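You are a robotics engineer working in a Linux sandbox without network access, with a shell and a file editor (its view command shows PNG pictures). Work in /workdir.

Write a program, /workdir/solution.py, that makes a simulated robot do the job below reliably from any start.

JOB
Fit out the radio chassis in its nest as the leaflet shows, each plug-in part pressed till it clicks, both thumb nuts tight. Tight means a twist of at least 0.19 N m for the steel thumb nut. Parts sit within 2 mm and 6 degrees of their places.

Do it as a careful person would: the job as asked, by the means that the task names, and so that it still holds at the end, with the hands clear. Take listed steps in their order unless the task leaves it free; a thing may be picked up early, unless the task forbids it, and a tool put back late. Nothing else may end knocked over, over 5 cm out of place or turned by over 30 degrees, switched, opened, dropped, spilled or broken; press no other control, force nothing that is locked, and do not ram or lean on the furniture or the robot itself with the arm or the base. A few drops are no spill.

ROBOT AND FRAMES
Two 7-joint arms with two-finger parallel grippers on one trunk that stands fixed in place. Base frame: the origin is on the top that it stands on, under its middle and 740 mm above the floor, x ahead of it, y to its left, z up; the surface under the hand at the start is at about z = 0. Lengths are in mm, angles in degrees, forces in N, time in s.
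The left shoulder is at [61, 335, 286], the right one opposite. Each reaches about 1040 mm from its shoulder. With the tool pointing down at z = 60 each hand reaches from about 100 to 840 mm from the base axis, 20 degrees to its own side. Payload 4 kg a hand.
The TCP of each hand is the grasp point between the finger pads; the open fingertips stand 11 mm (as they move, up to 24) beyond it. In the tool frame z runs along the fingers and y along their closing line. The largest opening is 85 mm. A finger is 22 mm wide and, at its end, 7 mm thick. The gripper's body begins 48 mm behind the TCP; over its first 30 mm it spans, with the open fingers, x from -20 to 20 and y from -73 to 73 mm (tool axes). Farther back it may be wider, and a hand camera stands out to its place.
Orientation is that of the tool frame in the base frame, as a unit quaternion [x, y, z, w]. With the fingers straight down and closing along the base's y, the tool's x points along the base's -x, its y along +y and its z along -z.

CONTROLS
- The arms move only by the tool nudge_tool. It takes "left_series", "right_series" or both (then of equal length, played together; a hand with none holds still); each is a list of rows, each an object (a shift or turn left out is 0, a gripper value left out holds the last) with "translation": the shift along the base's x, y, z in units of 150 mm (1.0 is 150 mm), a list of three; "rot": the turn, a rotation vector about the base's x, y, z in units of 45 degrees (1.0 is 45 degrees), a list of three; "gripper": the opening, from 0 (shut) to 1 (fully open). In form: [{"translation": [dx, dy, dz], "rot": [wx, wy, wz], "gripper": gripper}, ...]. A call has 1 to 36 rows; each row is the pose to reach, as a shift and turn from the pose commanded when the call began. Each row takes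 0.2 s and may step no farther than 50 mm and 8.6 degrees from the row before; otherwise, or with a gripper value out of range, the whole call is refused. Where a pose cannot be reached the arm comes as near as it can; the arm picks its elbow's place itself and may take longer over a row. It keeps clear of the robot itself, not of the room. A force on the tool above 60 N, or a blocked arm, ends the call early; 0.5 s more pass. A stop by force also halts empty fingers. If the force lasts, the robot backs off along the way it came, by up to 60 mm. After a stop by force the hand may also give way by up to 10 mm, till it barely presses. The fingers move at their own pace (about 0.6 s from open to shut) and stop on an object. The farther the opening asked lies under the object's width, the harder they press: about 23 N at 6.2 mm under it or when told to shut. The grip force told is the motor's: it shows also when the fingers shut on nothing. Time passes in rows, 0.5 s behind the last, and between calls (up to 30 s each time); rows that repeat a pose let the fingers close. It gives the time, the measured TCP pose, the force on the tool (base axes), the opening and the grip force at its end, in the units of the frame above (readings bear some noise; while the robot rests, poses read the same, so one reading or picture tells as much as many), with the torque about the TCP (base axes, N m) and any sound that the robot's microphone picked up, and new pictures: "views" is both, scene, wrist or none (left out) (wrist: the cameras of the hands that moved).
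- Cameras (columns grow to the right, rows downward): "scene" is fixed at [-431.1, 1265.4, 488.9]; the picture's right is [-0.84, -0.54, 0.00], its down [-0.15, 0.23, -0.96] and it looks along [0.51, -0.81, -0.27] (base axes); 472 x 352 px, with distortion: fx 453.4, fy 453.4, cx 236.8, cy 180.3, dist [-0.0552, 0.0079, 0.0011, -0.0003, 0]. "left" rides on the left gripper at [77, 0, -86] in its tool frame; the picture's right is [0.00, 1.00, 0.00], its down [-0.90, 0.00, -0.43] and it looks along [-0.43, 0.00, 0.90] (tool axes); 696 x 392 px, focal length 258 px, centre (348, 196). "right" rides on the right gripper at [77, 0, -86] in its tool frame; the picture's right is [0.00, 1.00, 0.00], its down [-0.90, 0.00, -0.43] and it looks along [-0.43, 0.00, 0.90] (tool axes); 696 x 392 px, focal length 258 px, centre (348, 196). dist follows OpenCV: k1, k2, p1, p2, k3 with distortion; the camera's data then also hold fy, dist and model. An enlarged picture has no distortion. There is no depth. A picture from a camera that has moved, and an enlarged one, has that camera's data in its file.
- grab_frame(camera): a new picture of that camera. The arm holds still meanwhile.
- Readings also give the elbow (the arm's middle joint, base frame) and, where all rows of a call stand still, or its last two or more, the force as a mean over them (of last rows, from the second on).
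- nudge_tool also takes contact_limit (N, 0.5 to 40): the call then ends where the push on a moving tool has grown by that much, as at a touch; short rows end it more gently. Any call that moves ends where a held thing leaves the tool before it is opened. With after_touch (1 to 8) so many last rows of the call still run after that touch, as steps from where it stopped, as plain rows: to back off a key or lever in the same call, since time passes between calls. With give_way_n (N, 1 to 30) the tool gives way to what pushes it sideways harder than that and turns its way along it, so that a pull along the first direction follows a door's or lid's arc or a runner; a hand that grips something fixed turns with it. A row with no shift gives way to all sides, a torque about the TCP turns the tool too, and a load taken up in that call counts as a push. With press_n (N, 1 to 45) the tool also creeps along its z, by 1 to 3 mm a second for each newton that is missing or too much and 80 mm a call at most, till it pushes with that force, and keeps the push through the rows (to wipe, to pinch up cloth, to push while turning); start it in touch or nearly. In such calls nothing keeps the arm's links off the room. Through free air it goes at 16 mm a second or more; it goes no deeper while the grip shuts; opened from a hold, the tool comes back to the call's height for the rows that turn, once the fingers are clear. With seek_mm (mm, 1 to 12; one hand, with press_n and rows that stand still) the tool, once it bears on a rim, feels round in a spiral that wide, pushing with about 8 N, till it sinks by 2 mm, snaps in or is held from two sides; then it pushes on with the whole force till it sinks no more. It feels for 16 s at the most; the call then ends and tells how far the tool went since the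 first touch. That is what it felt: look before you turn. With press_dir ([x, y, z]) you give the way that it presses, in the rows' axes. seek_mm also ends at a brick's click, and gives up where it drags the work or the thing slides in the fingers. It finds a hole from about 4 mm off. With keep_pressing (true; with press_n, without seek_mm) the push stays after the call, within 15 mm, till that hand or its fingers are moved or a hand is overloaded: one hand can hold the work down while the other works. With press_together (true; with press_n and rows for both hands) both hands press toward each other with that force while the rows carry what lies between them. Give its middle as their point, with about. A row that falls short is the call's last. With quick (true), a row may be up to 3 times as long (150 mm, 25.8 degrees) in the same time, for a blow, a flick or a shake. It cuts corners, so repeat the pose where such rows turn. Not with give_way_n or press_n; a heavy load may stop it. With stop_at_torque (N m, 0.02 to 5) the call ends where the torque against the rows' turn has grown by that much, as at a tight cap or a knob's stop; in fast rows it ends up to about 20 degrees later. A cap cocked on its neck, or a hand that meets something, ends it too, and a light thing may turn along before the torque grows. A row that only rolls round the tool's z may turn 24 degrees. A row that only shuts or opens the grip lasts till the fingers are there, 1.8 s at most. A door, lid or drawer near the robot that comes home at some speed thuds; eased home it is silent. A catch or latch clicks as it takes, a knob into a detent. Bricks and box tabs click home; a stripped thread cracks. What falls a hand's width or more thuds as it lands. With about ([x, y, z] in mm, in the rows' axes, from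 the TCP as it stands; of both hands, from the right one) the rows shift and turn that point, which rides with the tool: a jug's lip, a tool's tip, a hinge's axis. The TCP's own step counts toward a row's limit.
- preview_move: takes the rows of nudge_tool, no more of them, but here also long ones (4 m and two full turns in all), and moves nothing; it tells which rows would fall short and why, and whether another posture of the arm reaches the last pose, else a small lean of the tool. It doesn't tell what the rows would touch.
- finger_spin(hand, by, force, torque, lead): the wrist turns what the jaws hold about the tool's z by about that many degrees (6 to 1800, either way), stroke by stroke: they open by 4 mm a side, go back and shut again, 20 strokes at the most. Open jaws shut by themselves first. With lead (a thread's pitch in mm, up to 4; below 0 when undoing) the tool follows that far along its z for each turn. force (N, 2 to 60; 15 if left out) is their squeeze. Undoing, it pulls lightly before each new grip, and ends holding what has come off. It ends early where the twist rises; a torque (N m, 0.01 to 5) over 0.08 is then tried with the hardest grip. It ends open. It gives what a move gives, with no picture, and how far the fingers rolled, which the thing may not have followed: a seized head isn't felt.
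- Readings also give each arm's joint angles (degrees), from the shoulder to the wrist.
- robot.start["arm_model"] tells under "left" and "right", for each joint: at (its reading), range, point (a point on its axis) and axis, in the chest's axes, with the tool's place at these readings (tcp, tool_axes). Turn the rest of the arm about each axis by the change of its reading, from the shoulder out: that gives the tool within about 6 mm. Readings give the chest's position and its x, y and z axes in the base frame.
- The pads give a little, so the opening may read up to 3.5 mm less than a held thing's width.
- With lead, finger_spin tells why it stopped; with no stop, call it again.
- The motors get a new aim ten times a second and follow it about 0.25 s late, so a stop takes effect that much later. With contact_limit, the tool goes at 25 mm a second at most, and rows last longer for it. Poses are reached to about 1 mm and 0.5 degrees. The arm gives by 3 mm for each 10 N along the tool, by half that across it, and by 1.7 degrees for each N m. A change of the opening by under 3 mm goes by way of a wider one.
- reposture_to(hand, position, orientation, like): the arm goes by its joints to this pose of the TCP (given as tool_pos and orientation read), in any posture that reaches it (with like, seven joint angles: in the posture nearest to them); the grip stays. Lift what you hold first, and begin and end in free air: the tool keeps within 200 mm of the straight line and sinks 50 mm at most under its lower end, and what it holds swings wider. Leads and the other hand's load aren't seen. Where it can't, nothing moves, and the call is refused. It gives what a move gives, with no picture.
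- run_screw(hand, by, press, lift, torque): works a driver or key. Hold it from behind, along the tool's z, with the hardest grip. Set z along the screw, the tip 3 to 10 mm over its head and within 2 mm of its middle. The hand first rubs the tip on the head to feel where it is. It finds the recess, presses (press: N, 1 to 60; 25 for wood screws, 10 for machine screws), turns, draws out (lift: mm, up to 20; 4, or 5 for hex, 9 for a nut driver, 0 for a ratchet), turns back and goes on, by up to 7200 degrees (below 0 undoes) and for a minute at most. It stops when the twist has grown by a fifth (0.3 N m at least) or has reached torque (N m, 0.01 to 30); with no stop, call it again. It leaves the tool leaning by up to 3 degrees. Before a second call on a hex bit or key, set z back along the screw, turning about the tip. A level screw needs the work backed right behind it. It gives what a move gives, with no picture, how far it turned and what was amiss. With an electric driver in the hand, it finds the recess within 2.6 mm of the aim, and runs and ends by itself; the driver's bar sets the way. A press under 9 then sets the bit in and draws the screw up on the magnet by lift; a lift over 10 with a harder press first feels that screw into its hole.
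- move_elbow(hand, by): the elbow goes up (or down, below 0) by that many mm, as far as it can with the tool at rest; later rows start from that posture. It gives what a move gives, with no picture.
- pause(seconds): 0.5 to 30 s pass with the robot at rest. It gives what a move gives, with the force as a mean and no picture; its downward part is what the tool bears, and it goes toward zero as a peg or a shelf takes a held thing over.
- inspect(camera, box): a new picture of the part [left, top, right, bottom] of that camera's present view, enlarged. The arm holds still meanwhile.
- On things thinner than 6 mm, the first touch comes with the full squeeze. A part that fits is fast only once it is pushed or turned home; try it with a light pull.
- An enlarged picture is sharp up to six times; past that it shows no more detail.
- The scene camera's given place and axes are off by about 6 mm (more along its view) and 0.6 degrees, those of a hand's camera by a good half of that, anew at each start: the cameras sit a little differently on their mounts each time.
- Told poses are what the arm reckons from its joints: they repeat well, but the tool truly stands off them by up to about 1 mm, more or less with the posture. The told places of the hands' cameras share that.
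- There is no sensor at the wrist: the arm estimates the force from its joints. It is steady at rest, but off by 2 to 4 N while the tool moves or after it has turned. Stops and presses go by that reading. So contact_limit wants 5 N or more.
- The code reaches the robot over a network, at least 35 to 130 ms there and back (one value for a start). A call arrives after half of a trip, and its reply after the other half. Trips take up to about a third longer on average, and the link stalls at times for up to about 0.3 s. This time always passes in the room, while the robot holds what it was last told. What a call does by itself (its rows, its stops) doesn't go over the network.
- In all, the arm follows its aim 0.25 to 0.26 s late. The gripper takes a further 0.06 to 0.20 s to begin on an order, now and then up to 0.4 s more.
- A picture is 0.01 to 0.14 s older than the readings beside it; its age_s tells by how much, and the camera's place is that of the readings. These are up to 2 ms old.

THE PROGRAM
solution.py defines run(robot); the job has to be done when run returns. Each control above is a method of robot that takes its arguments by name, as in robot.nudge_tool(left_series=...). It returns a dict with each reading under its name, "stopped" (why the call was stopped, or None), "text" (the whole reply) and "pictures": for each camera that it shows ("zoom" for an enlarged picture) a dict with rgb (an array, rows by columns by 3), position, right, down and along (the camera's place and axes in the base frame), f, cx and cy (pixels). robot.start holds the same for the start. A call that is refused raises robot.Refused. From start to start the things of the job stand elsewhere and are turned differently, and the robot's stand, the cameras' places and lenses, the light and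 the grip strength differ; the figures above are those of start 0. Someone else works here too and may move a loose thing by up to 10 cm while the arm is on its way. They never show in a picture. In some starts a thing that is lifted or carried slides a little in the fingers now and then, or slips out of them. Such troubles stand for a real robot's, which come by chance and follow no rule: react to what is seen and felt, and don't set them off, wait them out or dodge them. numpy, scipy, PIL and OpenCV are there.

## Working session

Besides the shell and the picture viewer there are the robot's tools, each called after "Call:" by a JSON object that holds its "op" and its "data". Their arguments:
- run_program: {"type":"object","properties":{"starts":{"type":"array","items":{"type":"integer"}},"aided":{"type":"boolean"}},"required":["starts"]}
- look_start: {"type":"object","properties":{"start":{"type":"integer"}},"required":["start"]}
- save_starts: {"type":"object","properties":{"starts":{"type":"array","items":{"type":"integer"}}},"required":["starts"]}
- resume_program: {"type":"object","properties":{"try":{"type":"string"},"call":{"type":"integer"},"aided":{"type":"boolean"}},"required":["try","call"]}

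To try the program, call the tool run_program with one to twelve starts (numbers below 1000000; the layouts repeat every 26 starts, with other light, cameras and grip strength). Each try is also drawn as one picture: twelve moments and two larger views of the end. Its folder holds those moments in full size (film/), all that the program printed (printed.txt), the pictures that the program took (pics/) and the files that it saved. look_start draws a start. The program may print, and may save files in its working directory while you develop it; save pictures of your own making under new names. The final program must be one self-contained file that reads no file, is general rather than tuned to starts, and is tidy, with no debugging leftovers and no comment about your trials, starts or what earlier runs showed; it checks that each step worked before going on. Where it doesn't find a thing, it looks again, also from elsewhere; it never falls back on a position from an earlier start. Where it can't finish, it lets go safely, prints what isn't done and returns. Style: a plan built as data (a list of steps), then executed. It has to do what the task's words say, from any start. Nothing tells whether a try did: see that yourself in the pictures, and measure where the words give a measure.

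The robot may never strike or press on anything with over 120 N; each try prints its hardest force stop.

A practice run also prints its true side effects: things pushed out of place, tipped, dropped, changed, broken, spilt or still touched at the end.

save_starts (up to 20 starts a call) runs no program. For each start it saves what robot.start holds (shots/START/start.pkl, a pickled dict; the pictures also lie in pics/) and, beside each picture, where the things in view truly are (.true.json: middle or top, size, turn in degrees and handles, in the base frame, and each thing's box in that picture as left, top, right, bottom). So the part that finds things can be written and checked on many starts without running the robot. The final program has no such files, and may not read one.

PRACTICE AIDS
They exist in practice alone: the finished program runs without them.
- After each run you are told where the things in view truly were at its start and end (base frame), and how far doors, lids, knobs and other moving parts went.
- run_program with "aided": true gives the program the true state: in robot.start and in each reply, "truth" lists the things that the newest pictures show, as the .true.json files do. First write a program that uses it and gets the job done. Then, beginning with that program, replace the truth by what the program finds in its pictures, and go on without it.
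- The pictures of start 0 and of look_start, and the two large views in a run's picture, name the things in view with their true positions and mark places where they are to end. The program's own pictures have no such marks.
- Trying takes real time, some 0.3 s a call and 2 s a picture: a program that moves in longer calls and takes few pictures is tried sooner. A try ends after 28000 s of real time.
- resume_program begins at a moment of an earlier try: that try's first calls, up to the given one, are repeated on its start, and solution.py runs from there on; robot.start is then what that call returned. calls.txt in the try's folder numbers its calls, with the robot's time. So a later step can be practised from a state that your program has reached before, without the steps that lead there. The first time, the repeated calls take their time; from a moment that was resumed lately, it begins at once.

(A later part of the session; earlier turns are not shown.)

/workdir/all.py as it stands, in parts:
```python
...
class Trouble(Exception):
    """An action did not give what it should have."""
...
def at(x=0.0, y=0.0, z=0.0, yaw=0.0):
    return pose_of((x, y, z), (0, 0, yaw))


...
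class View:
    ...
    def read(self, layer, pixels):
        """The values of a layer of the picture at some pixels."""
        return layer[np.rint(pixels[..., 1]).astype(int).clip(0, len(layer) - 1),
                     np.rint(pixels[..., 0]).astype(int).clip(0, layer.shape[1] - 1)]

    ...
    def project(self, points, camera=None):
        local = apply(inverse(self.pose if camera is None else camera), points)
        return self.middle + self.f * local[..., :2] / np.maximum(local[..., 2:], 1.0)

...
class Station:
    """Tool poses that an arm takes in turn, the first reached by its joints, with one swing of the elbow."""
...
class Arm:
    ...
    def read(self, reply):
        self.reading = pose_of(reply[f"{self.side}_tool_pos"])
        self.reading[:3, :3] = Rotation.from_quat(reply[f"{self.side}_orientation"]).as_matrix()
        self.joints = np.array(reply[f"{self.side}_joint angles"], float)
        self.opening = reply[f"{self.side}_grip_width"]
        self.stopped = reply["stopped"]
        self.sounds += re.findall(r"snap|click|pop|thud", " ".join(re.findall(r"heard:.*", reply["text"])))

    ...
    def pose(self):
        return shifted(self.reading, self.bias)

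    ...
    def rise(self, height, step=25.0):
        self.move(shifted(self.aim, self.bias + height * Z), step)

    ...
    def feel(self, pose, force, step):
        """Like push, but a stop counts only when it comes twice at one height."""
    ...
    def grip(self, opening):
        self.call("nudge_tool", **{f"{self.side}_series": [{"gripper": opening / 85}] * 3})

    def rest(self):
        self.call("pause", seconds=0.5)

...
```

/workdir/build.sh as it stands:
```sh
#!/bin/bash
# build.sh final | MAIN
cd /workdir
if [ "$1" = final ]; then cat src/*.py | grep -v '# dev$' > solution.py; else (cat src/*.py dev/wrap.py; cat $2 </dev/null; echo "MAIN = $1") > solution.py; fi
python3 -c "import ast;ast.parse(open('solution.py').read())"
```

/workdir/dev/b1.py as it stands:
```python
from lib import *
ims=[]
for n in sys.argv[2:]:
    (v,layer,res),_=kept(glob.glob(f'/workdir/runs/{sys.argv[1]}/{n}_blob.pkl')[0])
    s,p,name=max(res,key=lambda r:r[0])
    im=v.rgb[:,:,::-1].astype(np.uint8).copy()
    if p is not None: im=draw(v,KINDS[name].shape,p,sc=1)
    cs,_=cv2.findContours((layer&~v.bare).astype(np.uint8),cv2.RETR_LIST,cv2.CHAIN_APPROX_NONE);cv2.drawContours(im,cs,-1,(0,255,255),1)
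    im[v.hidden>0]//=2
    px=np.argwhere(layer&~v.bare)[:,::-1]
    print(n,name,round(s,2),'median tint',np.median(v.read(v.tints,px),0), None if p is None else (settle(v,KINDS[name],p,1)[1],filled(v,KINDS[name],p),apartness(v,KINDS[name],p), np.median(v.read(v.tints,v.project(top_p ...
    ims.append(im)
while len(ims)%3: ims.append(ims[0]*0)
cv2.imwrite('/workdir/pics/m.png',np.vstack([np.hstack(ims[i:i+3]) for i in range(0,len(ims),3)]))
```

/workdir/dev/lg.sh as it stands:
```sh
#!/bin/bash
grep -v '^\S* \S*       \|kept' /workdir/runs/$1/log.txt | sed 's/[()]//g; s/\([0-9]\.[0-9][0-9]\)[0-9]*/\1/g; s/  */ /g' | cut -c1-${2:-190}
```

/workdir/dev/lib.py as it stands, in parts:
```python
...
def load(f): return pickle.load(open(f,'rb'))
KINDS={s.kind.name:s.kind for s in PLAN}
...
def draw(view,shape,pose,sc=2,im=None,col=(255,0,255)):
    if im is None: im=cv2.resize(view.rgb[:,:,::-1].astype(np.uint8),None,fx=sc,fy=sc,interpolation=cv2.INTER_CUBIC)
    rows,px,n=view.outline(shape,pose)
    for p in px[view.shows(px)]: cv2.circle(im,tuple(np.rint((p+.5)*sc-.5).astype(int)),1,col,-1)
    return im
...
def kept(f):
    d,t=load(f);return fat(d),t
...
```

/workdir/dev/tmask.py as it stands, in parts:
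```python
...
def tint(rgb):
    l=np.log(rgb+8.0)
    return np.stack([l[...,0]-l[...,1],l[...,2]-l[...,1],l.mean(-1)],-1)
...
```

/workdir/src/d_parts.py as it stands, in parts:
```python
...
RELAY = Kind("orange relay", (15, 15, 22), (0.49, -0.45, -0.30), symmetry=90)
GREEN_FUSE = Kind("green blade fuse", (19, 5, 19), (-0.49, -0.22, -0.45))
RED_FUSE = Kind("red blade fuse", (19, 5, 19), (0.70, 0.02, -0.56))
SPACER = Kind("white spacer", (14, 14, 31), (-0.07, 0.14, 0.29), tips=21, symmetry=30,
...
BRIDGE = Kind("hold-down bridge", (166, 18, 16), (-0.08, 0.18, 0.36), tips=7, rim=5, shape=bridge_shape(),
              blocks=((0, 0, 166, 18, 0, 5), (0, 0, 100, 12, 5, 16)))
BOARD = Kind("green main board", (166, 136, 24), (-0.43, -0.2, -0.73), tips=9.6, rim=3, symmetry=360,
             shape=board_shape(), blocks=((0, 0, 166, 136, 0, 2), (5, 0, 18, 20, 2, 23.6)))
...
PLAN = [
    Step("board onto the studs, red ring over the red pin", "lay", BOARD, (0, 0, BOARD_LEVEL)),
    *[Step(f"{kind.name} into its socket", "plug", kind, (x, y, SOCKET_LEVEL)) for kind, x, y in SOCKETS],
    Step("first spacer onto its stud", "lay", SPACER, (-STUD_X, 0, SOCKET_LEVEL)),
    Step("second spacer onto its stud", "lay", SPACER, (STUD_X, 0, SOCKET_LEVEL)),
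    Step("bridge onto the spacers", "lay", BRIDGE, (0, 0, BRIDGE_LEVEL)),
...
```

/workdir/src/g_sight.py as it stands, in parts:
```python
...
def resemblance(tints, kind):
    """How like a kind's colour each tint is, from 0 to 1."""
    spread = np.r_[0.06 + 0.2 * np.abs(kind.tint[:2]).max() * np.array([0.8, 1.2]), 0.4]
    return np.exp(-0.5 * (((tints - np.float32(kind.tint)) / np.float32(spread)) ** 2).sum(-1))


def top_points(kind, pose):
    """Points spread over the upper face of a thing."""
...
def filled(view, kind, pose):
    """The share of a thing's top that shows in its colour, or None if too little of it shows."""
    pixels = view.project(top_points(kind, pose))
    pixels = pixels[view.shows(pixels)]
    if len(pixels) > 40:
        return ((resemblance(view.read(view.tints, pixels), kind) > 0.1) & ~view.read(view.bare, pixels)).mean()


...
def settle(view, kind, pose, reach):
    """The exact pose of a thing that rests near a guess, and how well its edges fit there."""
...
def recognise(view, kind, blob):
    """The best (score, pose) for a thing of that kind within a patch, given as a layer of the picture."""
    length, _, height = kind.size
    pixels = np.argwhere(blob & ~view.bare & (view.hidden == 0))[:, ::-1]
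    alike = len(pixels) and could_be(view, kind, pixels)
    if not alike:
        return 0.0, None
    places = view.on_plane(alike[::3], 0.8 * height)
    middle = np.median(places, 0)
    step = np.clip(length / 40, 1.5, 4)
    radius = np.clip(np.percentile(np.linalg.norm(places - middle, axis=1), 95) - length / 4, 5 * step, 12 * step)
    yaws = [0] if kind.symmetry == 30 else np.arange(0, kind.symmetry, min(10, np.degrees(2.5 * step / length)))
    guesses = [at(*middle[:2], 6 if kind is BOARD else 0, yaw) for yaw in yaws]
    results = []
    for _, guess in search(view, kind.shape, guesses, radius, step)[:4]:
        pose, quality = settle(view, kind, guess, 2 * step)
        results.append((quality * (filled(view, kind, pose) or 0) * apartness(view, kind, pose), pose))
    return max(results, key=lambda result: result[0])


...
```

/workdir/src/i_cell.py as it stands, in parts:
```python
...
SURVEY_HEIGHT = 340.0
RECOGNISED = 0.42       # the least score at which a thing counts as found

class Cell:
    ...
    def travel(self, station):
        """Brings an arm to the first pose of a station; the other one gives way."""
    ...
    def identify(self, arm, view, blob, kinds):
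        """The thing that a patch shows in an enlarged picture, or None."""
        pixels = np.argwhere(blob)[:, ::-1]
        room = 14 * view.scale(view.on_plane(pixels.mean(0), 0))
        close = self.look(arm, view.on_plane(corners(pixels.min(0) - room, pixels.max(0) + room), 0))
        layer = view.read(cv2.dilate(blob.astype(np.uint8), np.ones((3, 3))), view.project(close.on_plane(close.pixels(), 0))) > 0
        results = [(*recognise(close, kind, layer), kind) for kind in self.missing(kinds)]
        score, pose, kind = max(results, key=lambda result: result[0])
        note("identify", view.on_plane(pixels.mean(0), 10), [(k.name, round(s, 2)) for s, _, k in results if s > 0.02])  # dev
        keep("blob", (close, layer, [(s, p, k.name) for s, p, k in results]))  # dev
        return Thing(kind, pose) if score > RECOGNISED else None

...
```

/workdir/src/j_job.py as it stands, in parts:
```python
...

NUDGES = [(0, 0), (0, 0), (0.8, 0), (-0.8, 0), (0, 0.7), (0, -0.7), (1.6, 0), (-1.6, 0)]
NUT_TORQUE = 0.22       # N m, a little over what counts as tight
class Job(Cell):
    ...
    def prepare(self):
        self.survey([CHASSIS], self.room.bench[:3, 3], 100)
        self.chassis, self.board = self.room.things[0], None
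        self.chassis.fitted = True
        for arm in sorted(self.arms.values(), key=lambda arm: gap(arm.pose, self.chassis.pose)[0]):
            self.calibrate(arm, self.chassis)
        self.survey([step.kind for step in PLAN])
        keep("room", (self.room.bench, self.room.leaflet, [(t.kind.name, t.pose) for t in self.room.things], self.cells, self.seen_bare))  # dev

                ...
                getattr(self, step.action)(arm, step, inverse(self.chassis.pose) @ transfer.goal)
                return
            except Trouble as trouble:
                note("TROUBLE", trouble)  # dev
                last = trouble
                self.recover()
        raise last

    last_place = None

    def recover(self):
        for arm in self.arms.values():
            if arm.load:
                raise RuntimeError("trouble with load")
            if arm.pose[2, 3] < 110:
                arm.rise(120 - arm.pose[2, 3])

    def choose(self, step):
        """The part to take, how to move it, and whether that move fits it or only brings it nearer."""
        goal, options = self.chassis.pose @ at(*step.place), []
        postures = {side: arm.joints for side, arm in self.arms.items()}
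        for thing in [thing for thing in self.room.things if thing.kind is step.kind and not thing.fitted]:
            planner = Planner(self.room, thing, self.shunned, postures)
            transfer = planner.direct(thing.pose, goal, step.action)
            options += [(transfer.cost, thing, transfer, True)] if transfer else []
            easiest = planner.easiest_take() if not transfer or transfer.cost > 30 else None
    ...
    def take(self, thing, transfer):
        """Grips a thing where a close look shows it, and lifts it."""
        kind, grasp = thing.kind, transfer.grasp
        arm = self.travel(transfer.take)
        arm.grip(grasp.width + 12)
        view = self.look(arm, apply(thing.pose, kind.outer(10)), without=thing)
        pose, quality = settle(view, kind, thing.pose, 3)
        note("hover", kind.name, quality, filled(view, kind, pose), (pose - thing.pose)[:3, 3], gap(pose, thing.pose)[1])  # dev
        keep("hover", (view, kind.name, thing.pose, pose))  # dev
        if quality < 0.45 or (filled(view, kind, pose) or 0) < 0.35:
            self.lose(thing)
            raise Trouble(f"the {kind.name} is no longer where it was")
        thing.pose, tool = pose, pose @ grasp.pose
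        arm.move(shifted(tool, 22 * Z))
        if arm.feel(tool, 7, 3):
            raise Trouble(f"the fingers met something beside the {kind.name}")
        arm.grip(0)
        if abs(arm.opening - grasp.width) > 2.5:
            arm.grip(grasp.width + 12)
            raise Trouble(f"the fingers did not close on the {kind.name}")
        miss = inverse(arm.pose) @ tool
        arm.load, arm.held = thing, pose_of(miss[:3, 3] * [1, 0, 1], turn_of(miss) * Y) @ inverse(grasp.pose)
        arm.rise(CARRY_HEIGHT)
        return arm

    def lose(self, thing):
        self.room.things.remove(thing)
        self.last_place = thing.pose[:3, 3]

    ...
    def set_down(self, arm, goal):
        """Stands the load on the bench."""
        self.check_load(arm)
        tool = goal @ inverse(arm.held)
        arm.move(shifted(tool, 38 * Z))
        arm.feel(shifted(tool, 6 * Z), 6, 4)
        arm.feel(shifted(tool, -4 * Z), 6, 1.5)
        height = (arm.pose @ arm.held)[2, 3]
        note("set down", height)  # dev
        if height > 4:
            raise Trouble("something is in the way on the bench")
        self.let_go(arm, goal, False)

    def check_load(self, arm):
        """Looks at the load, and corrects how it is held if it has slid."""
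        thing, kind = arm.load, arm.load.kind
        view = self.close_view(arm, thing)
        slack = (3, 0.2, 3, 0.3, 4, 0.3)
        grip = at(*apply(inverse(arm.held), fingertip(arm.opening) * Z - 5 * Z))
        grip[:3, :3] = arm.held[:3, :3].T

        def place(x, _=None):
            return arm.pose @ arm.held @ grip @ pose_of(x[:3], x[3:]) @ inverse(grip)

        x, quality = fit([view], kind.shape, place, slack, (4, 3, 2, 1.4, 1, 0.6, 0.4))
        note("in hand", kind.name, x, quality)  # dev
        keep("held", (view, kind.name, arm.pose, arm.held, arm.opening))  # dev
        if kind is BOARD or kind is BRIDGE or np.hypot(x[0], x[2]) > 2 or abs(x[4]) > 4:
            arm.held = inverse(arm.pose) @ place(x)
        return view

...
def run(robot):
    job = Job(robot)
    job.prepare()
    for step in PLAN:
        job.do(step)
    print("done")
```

View /workdir/pics/m.png

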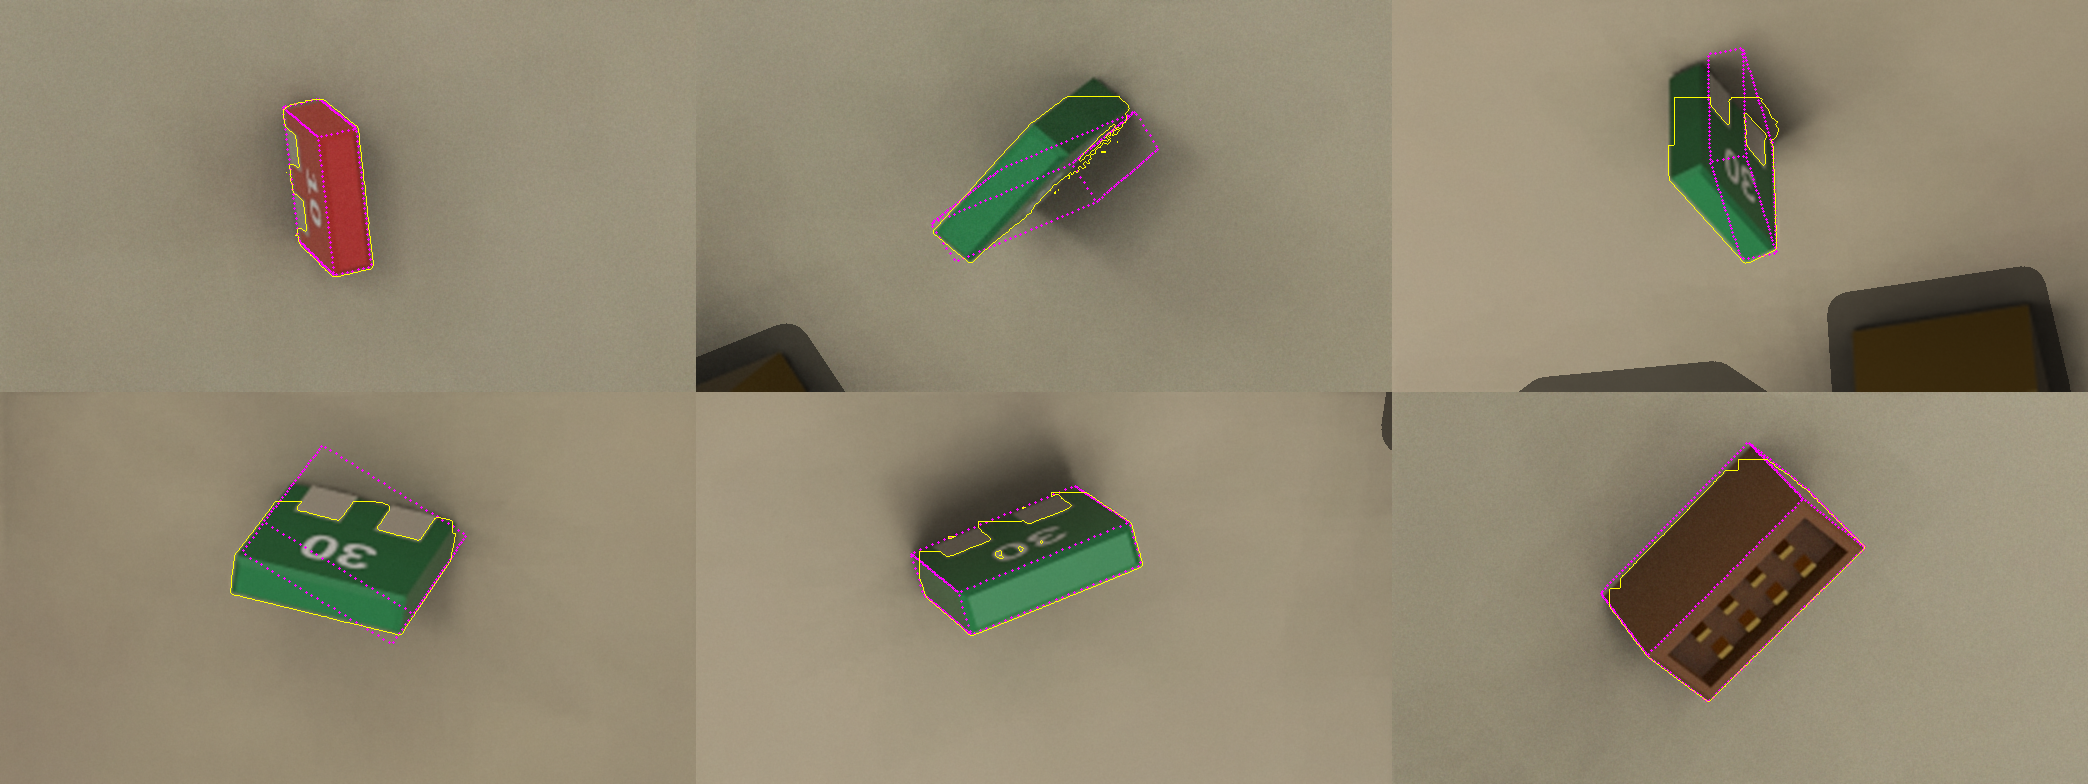

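```bash
cd /workdir; python3 - <<'EOF'
import re
def sub(f,a,b,n=1):
    s=open(f).read();assert a in s,(f,a);open(f,'w').write(s.replace(a,b,n))
sub('src/g_sight.py','''    """How like a kind's colour each tint is, from 0 to 1."""
    spread = np.r_[0.06 + 0.2 * np.abs(kind.tint[:2]).max() * np.array([0.8, 1.2]), 0.4]
    return np.exp(-0.5 * (((tints - np.float32(kind.tint)) / np.float32(spread)) ** 2).sum(-1))
''','''    """How like a kind's colour each tint is, from 0 to 1; the hue counts for more than its strength."""
    strength = np.hypot(*kind.tint[:2])
    axes = at(yaw=np.degrees(np.arctan2(kind.tint[1], kind.tint[0])))[:3, :3] / [0.05 + 0.3 * strength, 0.05 + 0.15 * strength, 0.42]
    return np.exp(-0.5 * (((tints - np.float32(kind.tint)) @ np.float32(axes)) ** 2).sum(-1))
''')
sub('src/d_parts.py','(-0.49, -0.22, -0.45)','(-0.62, -0.25, -0.48)')
sub('src/d_parts.py','(0.70, 0.02, -0.56)','(0.82, 0.05, -0.55)')
EOF
cd dev; cat > b2.py <<'EOF'
from lib import *
K=list(dict.fromkeys([s.kind for s in PLAN]))
for f in sorted(glob.glob(f'/workdir/runs/{sys.argv[1]}/*_blob.pkl'))[1:]:
    (v,layer,res),_=kept(f)
    layer=cv2.dilate(layer.astype(np.uint8),np.ones((9,9)))>0
    old=max(res,key=lambda r:r[0])
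    r=sorted([(*recognise(v,k,layer),k) for k in K],key=lambda r:-r[0])
    s,p,k=r[0]
    print(f[-12:-9],'old',old[2][:10],round(old[0],2),'new',[(k.name[:10],round(float(s),2)) for s,p,k in r[:3]], '' if p is None else np.median(v.read(v.tints,v.project(top_points(k,p))),0))
EOF
time python3 b2.py 020_start0
```

```text
002 old green main 0.66 new [('green main', 0.68), ('hold-down ', 0.01), ('brown powe', 0.0)] [-0.38 -0.05 -0.58]
003 old hold-down  0.82 new [('hold-down ', 0.82), ('silver tun', 0.23), ('steel thum', 0.11)] [-0.06  0.13  0.04]
004 old black heat 0.5 new [('black heat', 0.51), ('grey speak', 0.14), ('green main', 0.0)] [-0.05  0.11 -1.05]
005 old white spac 0.09 new [('hold-down ', 0.2), ('silver tun', 0.16), ('white spac', 0.09)] [-0.06  0.12  0.1 ]
006 old silver tun 0.73 new [('silver tun', 0.73), ('grey speak', 0.25), ('white spac', 0.18)] [-0.09  0.2   0.12]
007 old blue wirel 0.87 new [('blue wirel', 0.87), ('silver tun', 0.03), ('grey speak', 0.01)] [-0.53  0.8  -0.43]
008 old grey speak 0.28 new [('silver tun', 0.24), ('grey speak', 0.23), ('white spac', 0.15)] [-0.07  0.13 -0.03]
009 old brown powe 0.44 new [('brown powe', 0.45), ('orange rel', 0.2), ('green main', 0.0)] [ 0.31 -0.19 -0.9 ]
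010 old orange rel 0.77 new [('orange rel', 0.77), ('grey speak', 0.05), ('brown powe', 0.03)] [ 0.55 -0.67 -0.36]
011 old yellow pho 0.61 new [('yellow pho', 0.63), ('gold shiel', 0.04), ('green main', 0.0)] [ 0.14 -1.23 -0.45]
012 old grey speak 0.58 new [('grey speak', 0.58), ('silver tun', 0.26), ('steel thum', 0.06)] [-0.09  0.21 -0.47]
013 old white spac 0.98 new [('white spac', 0.98), ('silver tun', 0.29), ('grey speak', 0.24)] [-0.08  0.15  0.39]
014 old white spac 0.95 new [('white spac', 0.96), ('silver tun', 0.25), ('grey speak', 0.16)] [-0.08  0.16  0.41]
015 old steel thum 0.62 new [('steel thum', 0.62), ('silver tun', 0.09), ('green main', 0.0)] [-0.07  0.18  0.01]
016 old steel thum 0.02 new [('grey speak', 0.19), ('silver tun', 0.17), ('hold-down ', 0.08)] [-0.05  0.12  0.25]
017 old gold shiel 0.73 new [('gold shiel', 0.73), ('yellow pho', 0.3), ('orange rel', 0.04)] [ 0.15 -0.57 -0.13]
018 old orange rel 0.77 new [('orange rel', 0.77), ('white spac', 0.02), ('brown powe', 0.01)] [ 0.54 -0.58 -0.33]
019 old steel thum 0.74 new [('steel thum', 0.74), ('grey speak', 0.12), ('white spac', 0.1)] [-0.08  0.19  0.15]
020 old red blade  0.73 new [('red blade ', 0.78), ('green main', 0.0), ('brown powe', 0.0)] [ 0.99  0.1  -0.54]
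021 old green blad 0.01 new [('green blad', 0.89), ('green main', 0.0), ('brown powe', 0.0)] [-0.93 -0.31 -0.53]
022 old green blad 0.1 new [('green blad', 0.7), ('green main', 0.0), ('brown powe', 0.0)] [-0.98 -0.34 -0.58]
023 old green blad 0.08 new [('green blad', 0.85), ('green main', 0.0), ('brown powe', 0.0)] [-0.95 -0.31 -0.55]
024 old green blad 0.0 new [('green main', 0.0), ('brown powe', 0.0), ('grey speak', 0.0)] 
025 old green blad 0.75 new [('green blad', 0.84), ('green main', 0.0), ('brown powe', 0.0)] [-0.65 -0.21 -0.36]
035 old grey speak 0.03 new [('hold-down ', 0.12), ('white spac', 0.09), ('steel thum', 0.07)] [-0.02  0.06  0.09]
036 old grey speak 0.11 new [('silver tun', 0.23), ('grey speak', 0.14), ('white spac', 0.13)] [-0.06  0.12  0.37]
037 old grey speak 0.69 new [('grey speak', 0.69), ('silver tun', 0.28), ('white spac', 0.17)] [-0.09  0.2  -0.29]
053 old gold shiel 0.76 new [('gold shiel', 0.76), ('yellow pho', 0.36), ('orange rel', 0.02)] [ 0.12 -0.57 -0.07]
059 old black heat 0.7 new [('black heat', 0.72), ('grey speak', 0.13), ('silver tun', 0.05)] [-0.08  0.18 -1.58]
real	0m21.347s
user	0m21.055s
sys	0m0.392s
```

```bash
cd /workdir; python3 - <<'EOF'
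def sub(f,a,b,n=1):
    s=open(f).read();assert a in s,(f,a);open(f,'w').write(s.replace(a,b,n))
sub('src/d_parts.py','(-0.62, -0.25, -0.48)','(-0.72, -0.27, -0.48)')
sub('src/d_parts.py','(0.82, 0.05, -0.55)','(0.85, 0.05, -0.55)')
sub('src/g_sight.py',"quality * (filled(view, kind, pose) or 0) * apartness","quality * np.sqrt(filled(view, kind, pose) or 0) * apartness")
sub('src/i_cell.py',"layer = view.read(cv2.dilate(blob.astype(np.uint8), np.ones((3, 3)))","layer = view.read(cv2.dilate(blob.astype(np.uint8), np.ones((5, 5)))")
sub('src/i_cell.py',"RECOGNISED = 0.42 ","RECOGNISED = 0.46 ")
j='src/j_job.py'
sub(j,'''        self.chassis, self.board = self.room.things[0], None
''','''        self.chassis, self.board, self.last_place = self.room.things[0], None, None
''')
sub(j,'''    last_place = None

    def recover(self):
        for arm in self.arms.values():
            if arm.load:
                raise RuntimeError("trouble with load")
            if arm.pose[2, 3] < 110:
                arm.rise(120 - arm.pose[2, 3])
''','''    def recover(self):
        """Frees the hands: a load goes back to where it was taken from."""
        for arm in self.arms.values():
            arm.rest()
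            if arm.load and arm.opening < 0.5 * min(arm.load.kind.size):
                thing, arm.load = arm.load, None
                thing.pose = arm.pose @ arm.held
                self.lose(thing)
            if arm.pose[2, 3] < 130:
                arm.rise(135 - arm.pose[2, 3], 10)
            if arm.load:
                take = self.taken
                self.travel(Station(arm.side, take.poses[::-1], take.joints[::-1], take.hand, 0))
                self.set_down(arm, arm.load.pose)
''')
sub(j,'''        pose, quality = settle(view, kind, thing.pose, 3)
''','''        pose, quality = max((settle(view, kind, thing.pose, reach) for reach in (2, 5, 8)), key=lambda result: result[1])
''')
sub(j,'''        if arm.feel(tool, 7, 3):
            raise''','''        if arm.feel(tool, 7, 3):
            self.shunned.append((arm.side, transfer.take.poses[0]))
            raise''')
sub(j,'''            arm.grip(grasp.width + 12)
            raise Trouble(f"the fingers did not close on the {kind.name}")
''','''            arm.grip(grasp.width + 12)
            raise Trouble(f"the fingers did not close on the {kind.name}")
        self.taken = transfer.take
''')
sub(j,'''        height = (arm.pose @ arm.held)[2, 3]
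''','''        height = (arm.pose @ arm.held)[2, 3] - goal[2, 3]
''')
sub(j,'''        slack = (3, 0.2, 3, 0.3, 4, 0.3)
''','''        slack = (3, 0.2, 3, 0.3, 4, 0.3) if kind.size[0] > 100 else (0.01, 0.2, 4, 0.01, 0.01, 0.3)
''')
sub(j,'''        if kind is BOARD or kind is BRIDGE or np.hypot(x[0], x[2]) > 2 or abs(x[4]) > 4:
''','''        if kind.size[0] > 100 or abs(x[2]) > 2:
''')
sub(j,"NUDGES = [(0, 0), (0, 0), (0.8, 0), (-0.8, 0), (0, 0.7), (0, -0.7), (1.6, 0), (-1.6, 0)]","NUDGES = [(0, 0), (0, 0), (1.3, 0), (-1.3, 0), (0, 1), (0, -1)]")
sub(j,'''    print("done")''','''    print("done")  # dev''')
EOF
./build.sh plain_run; cd dev; time python3 mock.py 020_start0 2>&1 | tail -5
```

```text
== 020_start0
done
robot time 1229.7984894223293 real 41 cpu 43
not in place: []
real	0m41.860s
user	0m42.031s
sys	0m0.957s
```

Call:
{"op": "run_program", "data": {"starts": [1], "aided": true}}

```text
start 1: the program ran to its end; ended at 245 s after 159 calls; force stops 0; side effects: none; picture: runs/021_start1/film.png
truly, at the start (base frame, mm): green main board middle [292.0, 382.0, 24.0], turned -90.0 degrees; white spacer middle [398.0, 206.0, 16.0], turned -45.0 degrees; white spacer middle [142.0, 314.0, 16.0], turned 118.0 degrees; hold-down bridge middle [355.0, -6.0, 8.0], turned 57.0 degrees; brown power connector middle [438.0, 514.0, 12.0], turned 165.0 degrees; grey speaker connector middle [155.0, 674.0, 12.0], turned 178.0 degrees; yellow phone connector middle [316.0, 543.0, 12.0], turned -50.0 degrees; silver tuner middle [400.0, -349.0, 15.0], turned 82.0 degrees; blue wireless module middle [547.0, -40.0, 15.0], turned 112.0 degrees; black heat sink middle [526.0, -181.0, 13.0], turned 53.0 degrees; gold shield can middle [456.0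, -59.0, 8.0], turned -85.0 degrees; orange relay middle [253.0, -148.0, 11.0], turned 19.0 degrees; orange relay middle [385.0, -256.0, 11.0], turned -78.0 degrees; green blade fuse middle [247.0, -86.0, 10.0], turned 30.0 degrees; steel thumb nut middle [150.0, -333.0, 9.0], turned -136.0 degrees; steel thumb nut middle [393.0, -170.0, 9.0], turned -5.0 degrees
truly, at the end (base frame, mm): green main board middle [292.0, 160.0, 32.0], turned -90.0 degrees; white spacer middle [398.0, 206.0, 16.0], turned -45.0 degrees; white spacer middle [142.0, 314.0, 16.0], turned 118.0 degrees; hold-down bridge middle [355.0, -6.0, 8.0], turned 57.0 degrees; brown power connector middle [438.0, 514.0, 12.0], turned 165.0 degrees; grey speaker connector middle [155.0, 674.0, 12.0], turned 178.0 degrees; yellow phone connector middle [316.0, 543.0, 12.0], turned -50.0 degrees; silver tuner middle [400.0, -349.0, 15.0], turned 82.0 degrees; blue wireless module middle [547.0, -40.0, 15.0], turned 112.0 degrees; orange relay middle [253.0, -148.0, 11.0], turned 19.0 degrees; green blade fuse middle [247.0, -86.0, 10.0], turned 30.0 degrees; steel thumb nut middle [150.0, -333.0, 9.0], turned -136.0 degrees; leaflet middle [556.0, 223.0, 133.0], turned -89.0 degrees
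CRASH Trouble('the brown power connector is no longer where it was')
robot time 245.0 real 268 cpu 30
```

```bash
cd /workdir; dev/lg.sh 021_start1 | head -90; ls runs/021_start1 | tr '\n' ' '
```

```text
[12 #5] identify [294.68 136.47 10. ] ['chassis', 0.7]
[12 #5] scan [] [353.11 159.08] [562.76 223.49]
[37 #17] calibrate [ 0.3 2.83 0.08 -0.02 -1.29 0.09 0.07 0.25 0.01] 0.81
[37 #17] chassis [292.62 160.84 0. ] -89.99 [-0.36, 3.36]
[75 #30] calibrate [ 1.11 -0.43 -0.58 -1.41 -3. 2.8 0.22 -0.45 0.17] 0.86
[75 #30] chassis [292.19 159.73 0. ] -90.57 [3.96, -0.36]
[80 #34] identify [289.46 384.39 10. ] ['green main board', 0.81, 'silver tuner', 0.05, 'hold-down bridge', 0.08]
[80 #35] identify [350.9 -7.21 10. ] ['grey speaker connector', 0.17, 'silver tuner', 0.19, 'white spacer', 0.08, 'hold-down bridge', 0.88, 'steel thumb nut', 0.11]
[80 #36] identify [445.05 516.34 10. ] ['brown power connector', 0.55, 'orange relay', 0.33]
[80 #37] identify [322.02 547.01 10. ] ['yellow phone connector', 0.57, 'gold shield can', 0.06]
[80 #38] identify [455.43 -58.14 10. ] ['gold shield can', 0.56, 'orange relay', 0.07]
[80 #39] identify [554.58 -50.56 10. ] ['grey speaker connector', 0.03, 'blue wireless module', 0.81, 'white spacer', 0.02, 'steel thumb nut', 0.04]
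[80 #40] identify [161.38 677.77 10. ] ['grey speaker connector', 0.57, 'silver tuner', 0.32, 'black heat sink', 0.13, 'white spacer', 0.1, 'steel thumb nut', 0.06]
[80 #41] identify [ 251.45 -148.67 10. ] ['orange relay', 0.76]
[80 #42] identify [ 393.14 -175.15 10. ] ['silver tuner', 0.08, 'white spacer', 0.09, 'steel thumb nut', 0.63]
[80 #43] identify [245.93 -86.36 10. ] ['green blade fuse', 0.86]
[80 #44] identify [184.26 11.76 10. ] ['red blade fuse', 0.9]
[80 #45] identify [404.14 205.63 10. ] ['silver tuner', 0.47, 'white spacer', 0.96, 'steel thumb nut', 0.08]
[80 #46] identify [143.42 320.78 10. ] ['silver tuner', 0.17, 'steel thumb nut', 0.11]
[80 #46] scan ['silver tuner', 'black heat sink', 'orange relay', 'white spacer', 'steel thumb nut'] [348.83 161.92] [559.6 220.68]
[95 #50] identify [ 293.76 -259.2 10. ] ['silver tuner', 0.24, 'white spacer', 0.11, 'steel thumb nut', 0.09]
[95 #51] identify [ 398.73 -351.48 10. ] ['silver tuner', 0.53, 'white spacer', 0.13, 'steel thumb nut', 0.08]
[95 #52] identify [ 525.42 -179.57 10. ] ['black heat sink', 0.68]
[95 #53] identify [ 144.06 -333.29 10. ] ['white spacer', 0.06, 'steel thumb nut', 0.47]
[95 #54] identify [ 383.42 -254.47 10. ] ['orange relay', 0.82]
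[95 #55] identify [558.14 -23.78 10. ] []
[95 #55] scan ['white spacer'] [348.11 160.39] [559.57 220.51]
[103 #58] scan ['white spacer'] [347.92 160.65] [559.57 220.5 ]
[108 #62] identify [ 275.25 -255.37 10. ] ['white spacer', 0.05]
[108 #63] identify [ -7.85 -348.81 10. ] ['white spacer', 0.34]
[108 #64] identify [139.1 323.62 10. ] ['white spacer', 0.99]
[108 #64] scan [] [347.99 160.77] [559.57 220.5 ]
[108 #64] STEP board onto the studs, red ring over the red pin right pitch 8 cost 9 final True [294.11 381.76 12.73]
[116 #67] hover green main board 0.94 0.81 [-1.58 0.94 -0.05] 0.57
[129 #74] in hand green main board [ 0.05 0.47 0.35 0.05 -0.12 -0.12] 0.93
[139 #79] thread on 0, 0 0.4 [-0.27 0. ]
[142 #82] board seated [-0.11 0.03 20.74] [-0.05 -0.16 0.01] 0.78
[142 #82] STEP brown power connector into its socket left pitch 0 cost 4 final True [441.36 512.08 0. ]
[150 #85] hover brown power connector 0.90 0.20 [-2.48 1.65 0. ] 0.03
[150 #85] TROUBLE the brown power connector is no longer where it was
[159 #93] identify [437.45 515. 10. ] ['brown power connector', 0.58]
[159 #93] scan [] [348.29 160.62] [559.32 220.98]
[159 #93] STEP brown power connector into its socket left pitch 0 cost 2 final True [439.93 513.21 0. ]
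[164 #96] hover brown power connector 0.91 0.17 [-1.04 0.5 0. ] 0.07
[164 #96] TROUBLE the brown power connector is no longer where it was
[172 #103] identify [437.54 515.06 10. ] ['brown power connector', 0.59]
[172 #103] scan [] [348.35 160.62] [558.6 220.84]
[172 #103] STEP brown power connector into its socket left pitch 0 cost 2 final True [439.86 513.21 0. ]
[177 #106] hover brown power connector 0.90 0.19 [-0.96 0.05 0. ] 0.00
[177 #106] TROUBLE the brown power connector is no longer where it was
[185 #113] identify [437.57 515.53 10. ] ['brown power connector', 0.58]
[185 #113] scan [] [348.38 160.69] [557.98 220.81]
[185 #113] STEP brown power connector into its socket left pitch 0 cost 2 final True [439.73 513.38 0. ]
[190 #116] hover brown power connector 0.90 0.20 [-0.92 0.06 0. ] 0.00
[190 #116] TROUBLE the brown power connector is no longer where it was
[198 #123] identify [437.39 514.89 10. ] ['brown power connector', 0.59]
[198 #123] scan [] [348.36 160.75] [557.73 220.78]
[198 #123] STEP brown power connector into its socket left pitch 0 cost 2 final True [439.51 513.2 0. ]
[203 #126] hover brown power connector 0.90 0.19 [-0.8 0.22 0. ] 0.06
[203 #126] TROUBLE the brown power connector is no longer where it was
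[210 #133] identify [437.24 515.29 10. ] ['brown power connector', 0.6]
[210 #133] scan [] [348.35 160.83] [557.57 220.79]
[210 #133] STEP brown power connector into its socket left pitch 0 cost 2 final True [439.6 513.34 0. ]
[215 #136] hover brown power connector 0.90 0.24 [-0.73 0.12 0. ] 0.02
[215 #136] TROUBLE the brown power connector is no longer where it was
[223 #143] identify [437.7 515.46 10. ] ['brown power connector', 0.62]
[223 #143] scan [] [348.37 160.94] [557.44 220.82]
[223 #143] STEP brown power connector into its socket left pitch 0 cost 2 final True [439.86 513.58 0. ]
[228 #146] hover brown power connector 0.91 0.20 [-1.06 -0.19 0. ] 0.00
[228 #146] TROUBLE the brown power connector is no longer where it was
[236 #153] identify [437.46 515.01 10. ] ['brown power connector', 0.6]
[236 #153] scan [] [348.34 160.95] [557.29 220.79]
[236 #153] STEP brown power connector into its socket left pitch 0 cost 2 final True [439.6 513.06 0. ]
[241 #156] hover brown power connector 0.90 0.27 [-0.67 0.32 0. ] 0.02
[241 #156] TROUBLE the brown power connector is no longer where it was
[245 #159] Traceback most recent call last:
 File "solution.py", line 1661, in run
 try: MAINProxyrobot
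 File "solution.py", line 1611, in run
 job.dostep
 ~~~~~~^^^^^^
 File "solution.py", line 1403, in do
 raise last
 File "solution.py", line 1392, in do
 arm = self.takething, transfer
 File "solution.py", line 1459, in take
 raise Troublef"the {kind.name} is no longer where it was"
<run_path>.Trouble: the brown power connector is no longer where it was

001_blob.pkl 002_blob.pkl 003_blob.pkl 004_blob.pkl 005_blob.pkl 006_blob.pkl 007_blob.pkl 008_blob.pkl 009_blob.pkl 010_blob.pkl 011_blob.pkl 012_blob.pkl 013_blob.pkl 014_blob.pkl 015_blob.pkl 016_blob.pkl 017_blob.pkl 018_blob.pkl 019_blob.pkl 020_blob.pkl 021_blob.pkl 022_blob.pkl 023_blob.pkl 024_room.pkl 025_hover.pkl 026_held.pkl 027_hover.pkl 028_blob.pkl 029_hover.pkl 030_blob.pkl 031_hover.pkl 032_blob.pkl 033_hover.pkl 034_blob.pkl 035_hover.pkl 036_blob.pkl 037_hover.pkl 038_blob.pkl 039_hover.pkl 040_blob.pkl 041_hover.pkl calls.txt film film.png log.txt pics printed.txt solution.py 
```

```bash
cd /workdir/dev; python3 b1.py 021_start1 014 016 018 013 006 008 | cut -c1-230; python3 - <<'EOF'
from lib import *
ims=[]
for n in ('027','029','031'):
    (v,name,g,p),t=kept(f'/workdir/runs/021_start1/{n}_hover.pkl');k=KINDS[name]
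    im=draw(v,k.shape,p,sc=1);px=v.project(top_points(k,p))
    print(np.percentile(v.read(v.tints,px),[10,50,90],axis=0))
    ims.append(im)
m=cv2.imread('/workdir/pics/m.png');cv2.imwrite('/workdir/pics/m.png',np.vstack([m,np.hstack(ims)]))
EOF
```

```text
014 silver tuner 0.17 median tint [-0.06  0.1   0.24] (np.float64(0.24175596313120426), np.float64(0.5), np.float64(1.0), array([-0.04,  0.07,  0.04], dtype=float32))
016 silver tuner 0.53 median tint [-0.1   0.2   0.21] (np.float64(0.5990856673234648), np.float64(1.0), np.float64(0.8867006856960612), array([-0.1 ,  0.2 ,  0.23], dtype=float32))
018 steel thumb nut 0.47 median tint [-0.07  0.17  0.05] (np.float64(0.5032525773705898), np.float64(0.8888888888888888), np.float64(1.0), array([-0.07,  0.17,  0.04], dtype=float32))
013 white spacer 0.96 median tint [-0.08  0.14  0.2 ] (np.float64(0.9822705401687997), np.float64(0.9629629629629629), np.float64(1.0), array([-0.08,  0.16,  0.44], dtype=float32))
006 gold shield can 0.56 median tint [ 0.16 -0.58 -0.48] (np.float64(0.5953607123282708), np.float64(0.9012345679012346), np.float64(1.0), array([ 0.16, -0.58, -0.44], dtype=float32))
008 grey speaker connector 0.57 median tint [-0.05  0.13 -0.61] (np.float64(0.6988967701977257), np.float64(0.6567164179104478), np.float64(1.0), array([-0.07,  0.18, -0.76], dtype=float32))
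[[ 0.08 -0.08 -0.94]
 [ 0.12  0.05 -0.59]
 [ 0.18  0.08 -0.44]]
[[ 0.07 -0.03 -0.9 ]
 [ 0.12  0.06 -0.58]
 [ 0.18  0.09 -0.39]]
[[ 0.07 -0.03 -0.88]
 [ 0.12  0.06 -0.6 ]
 [ 0.18  0.09 -0.4 ]]
```

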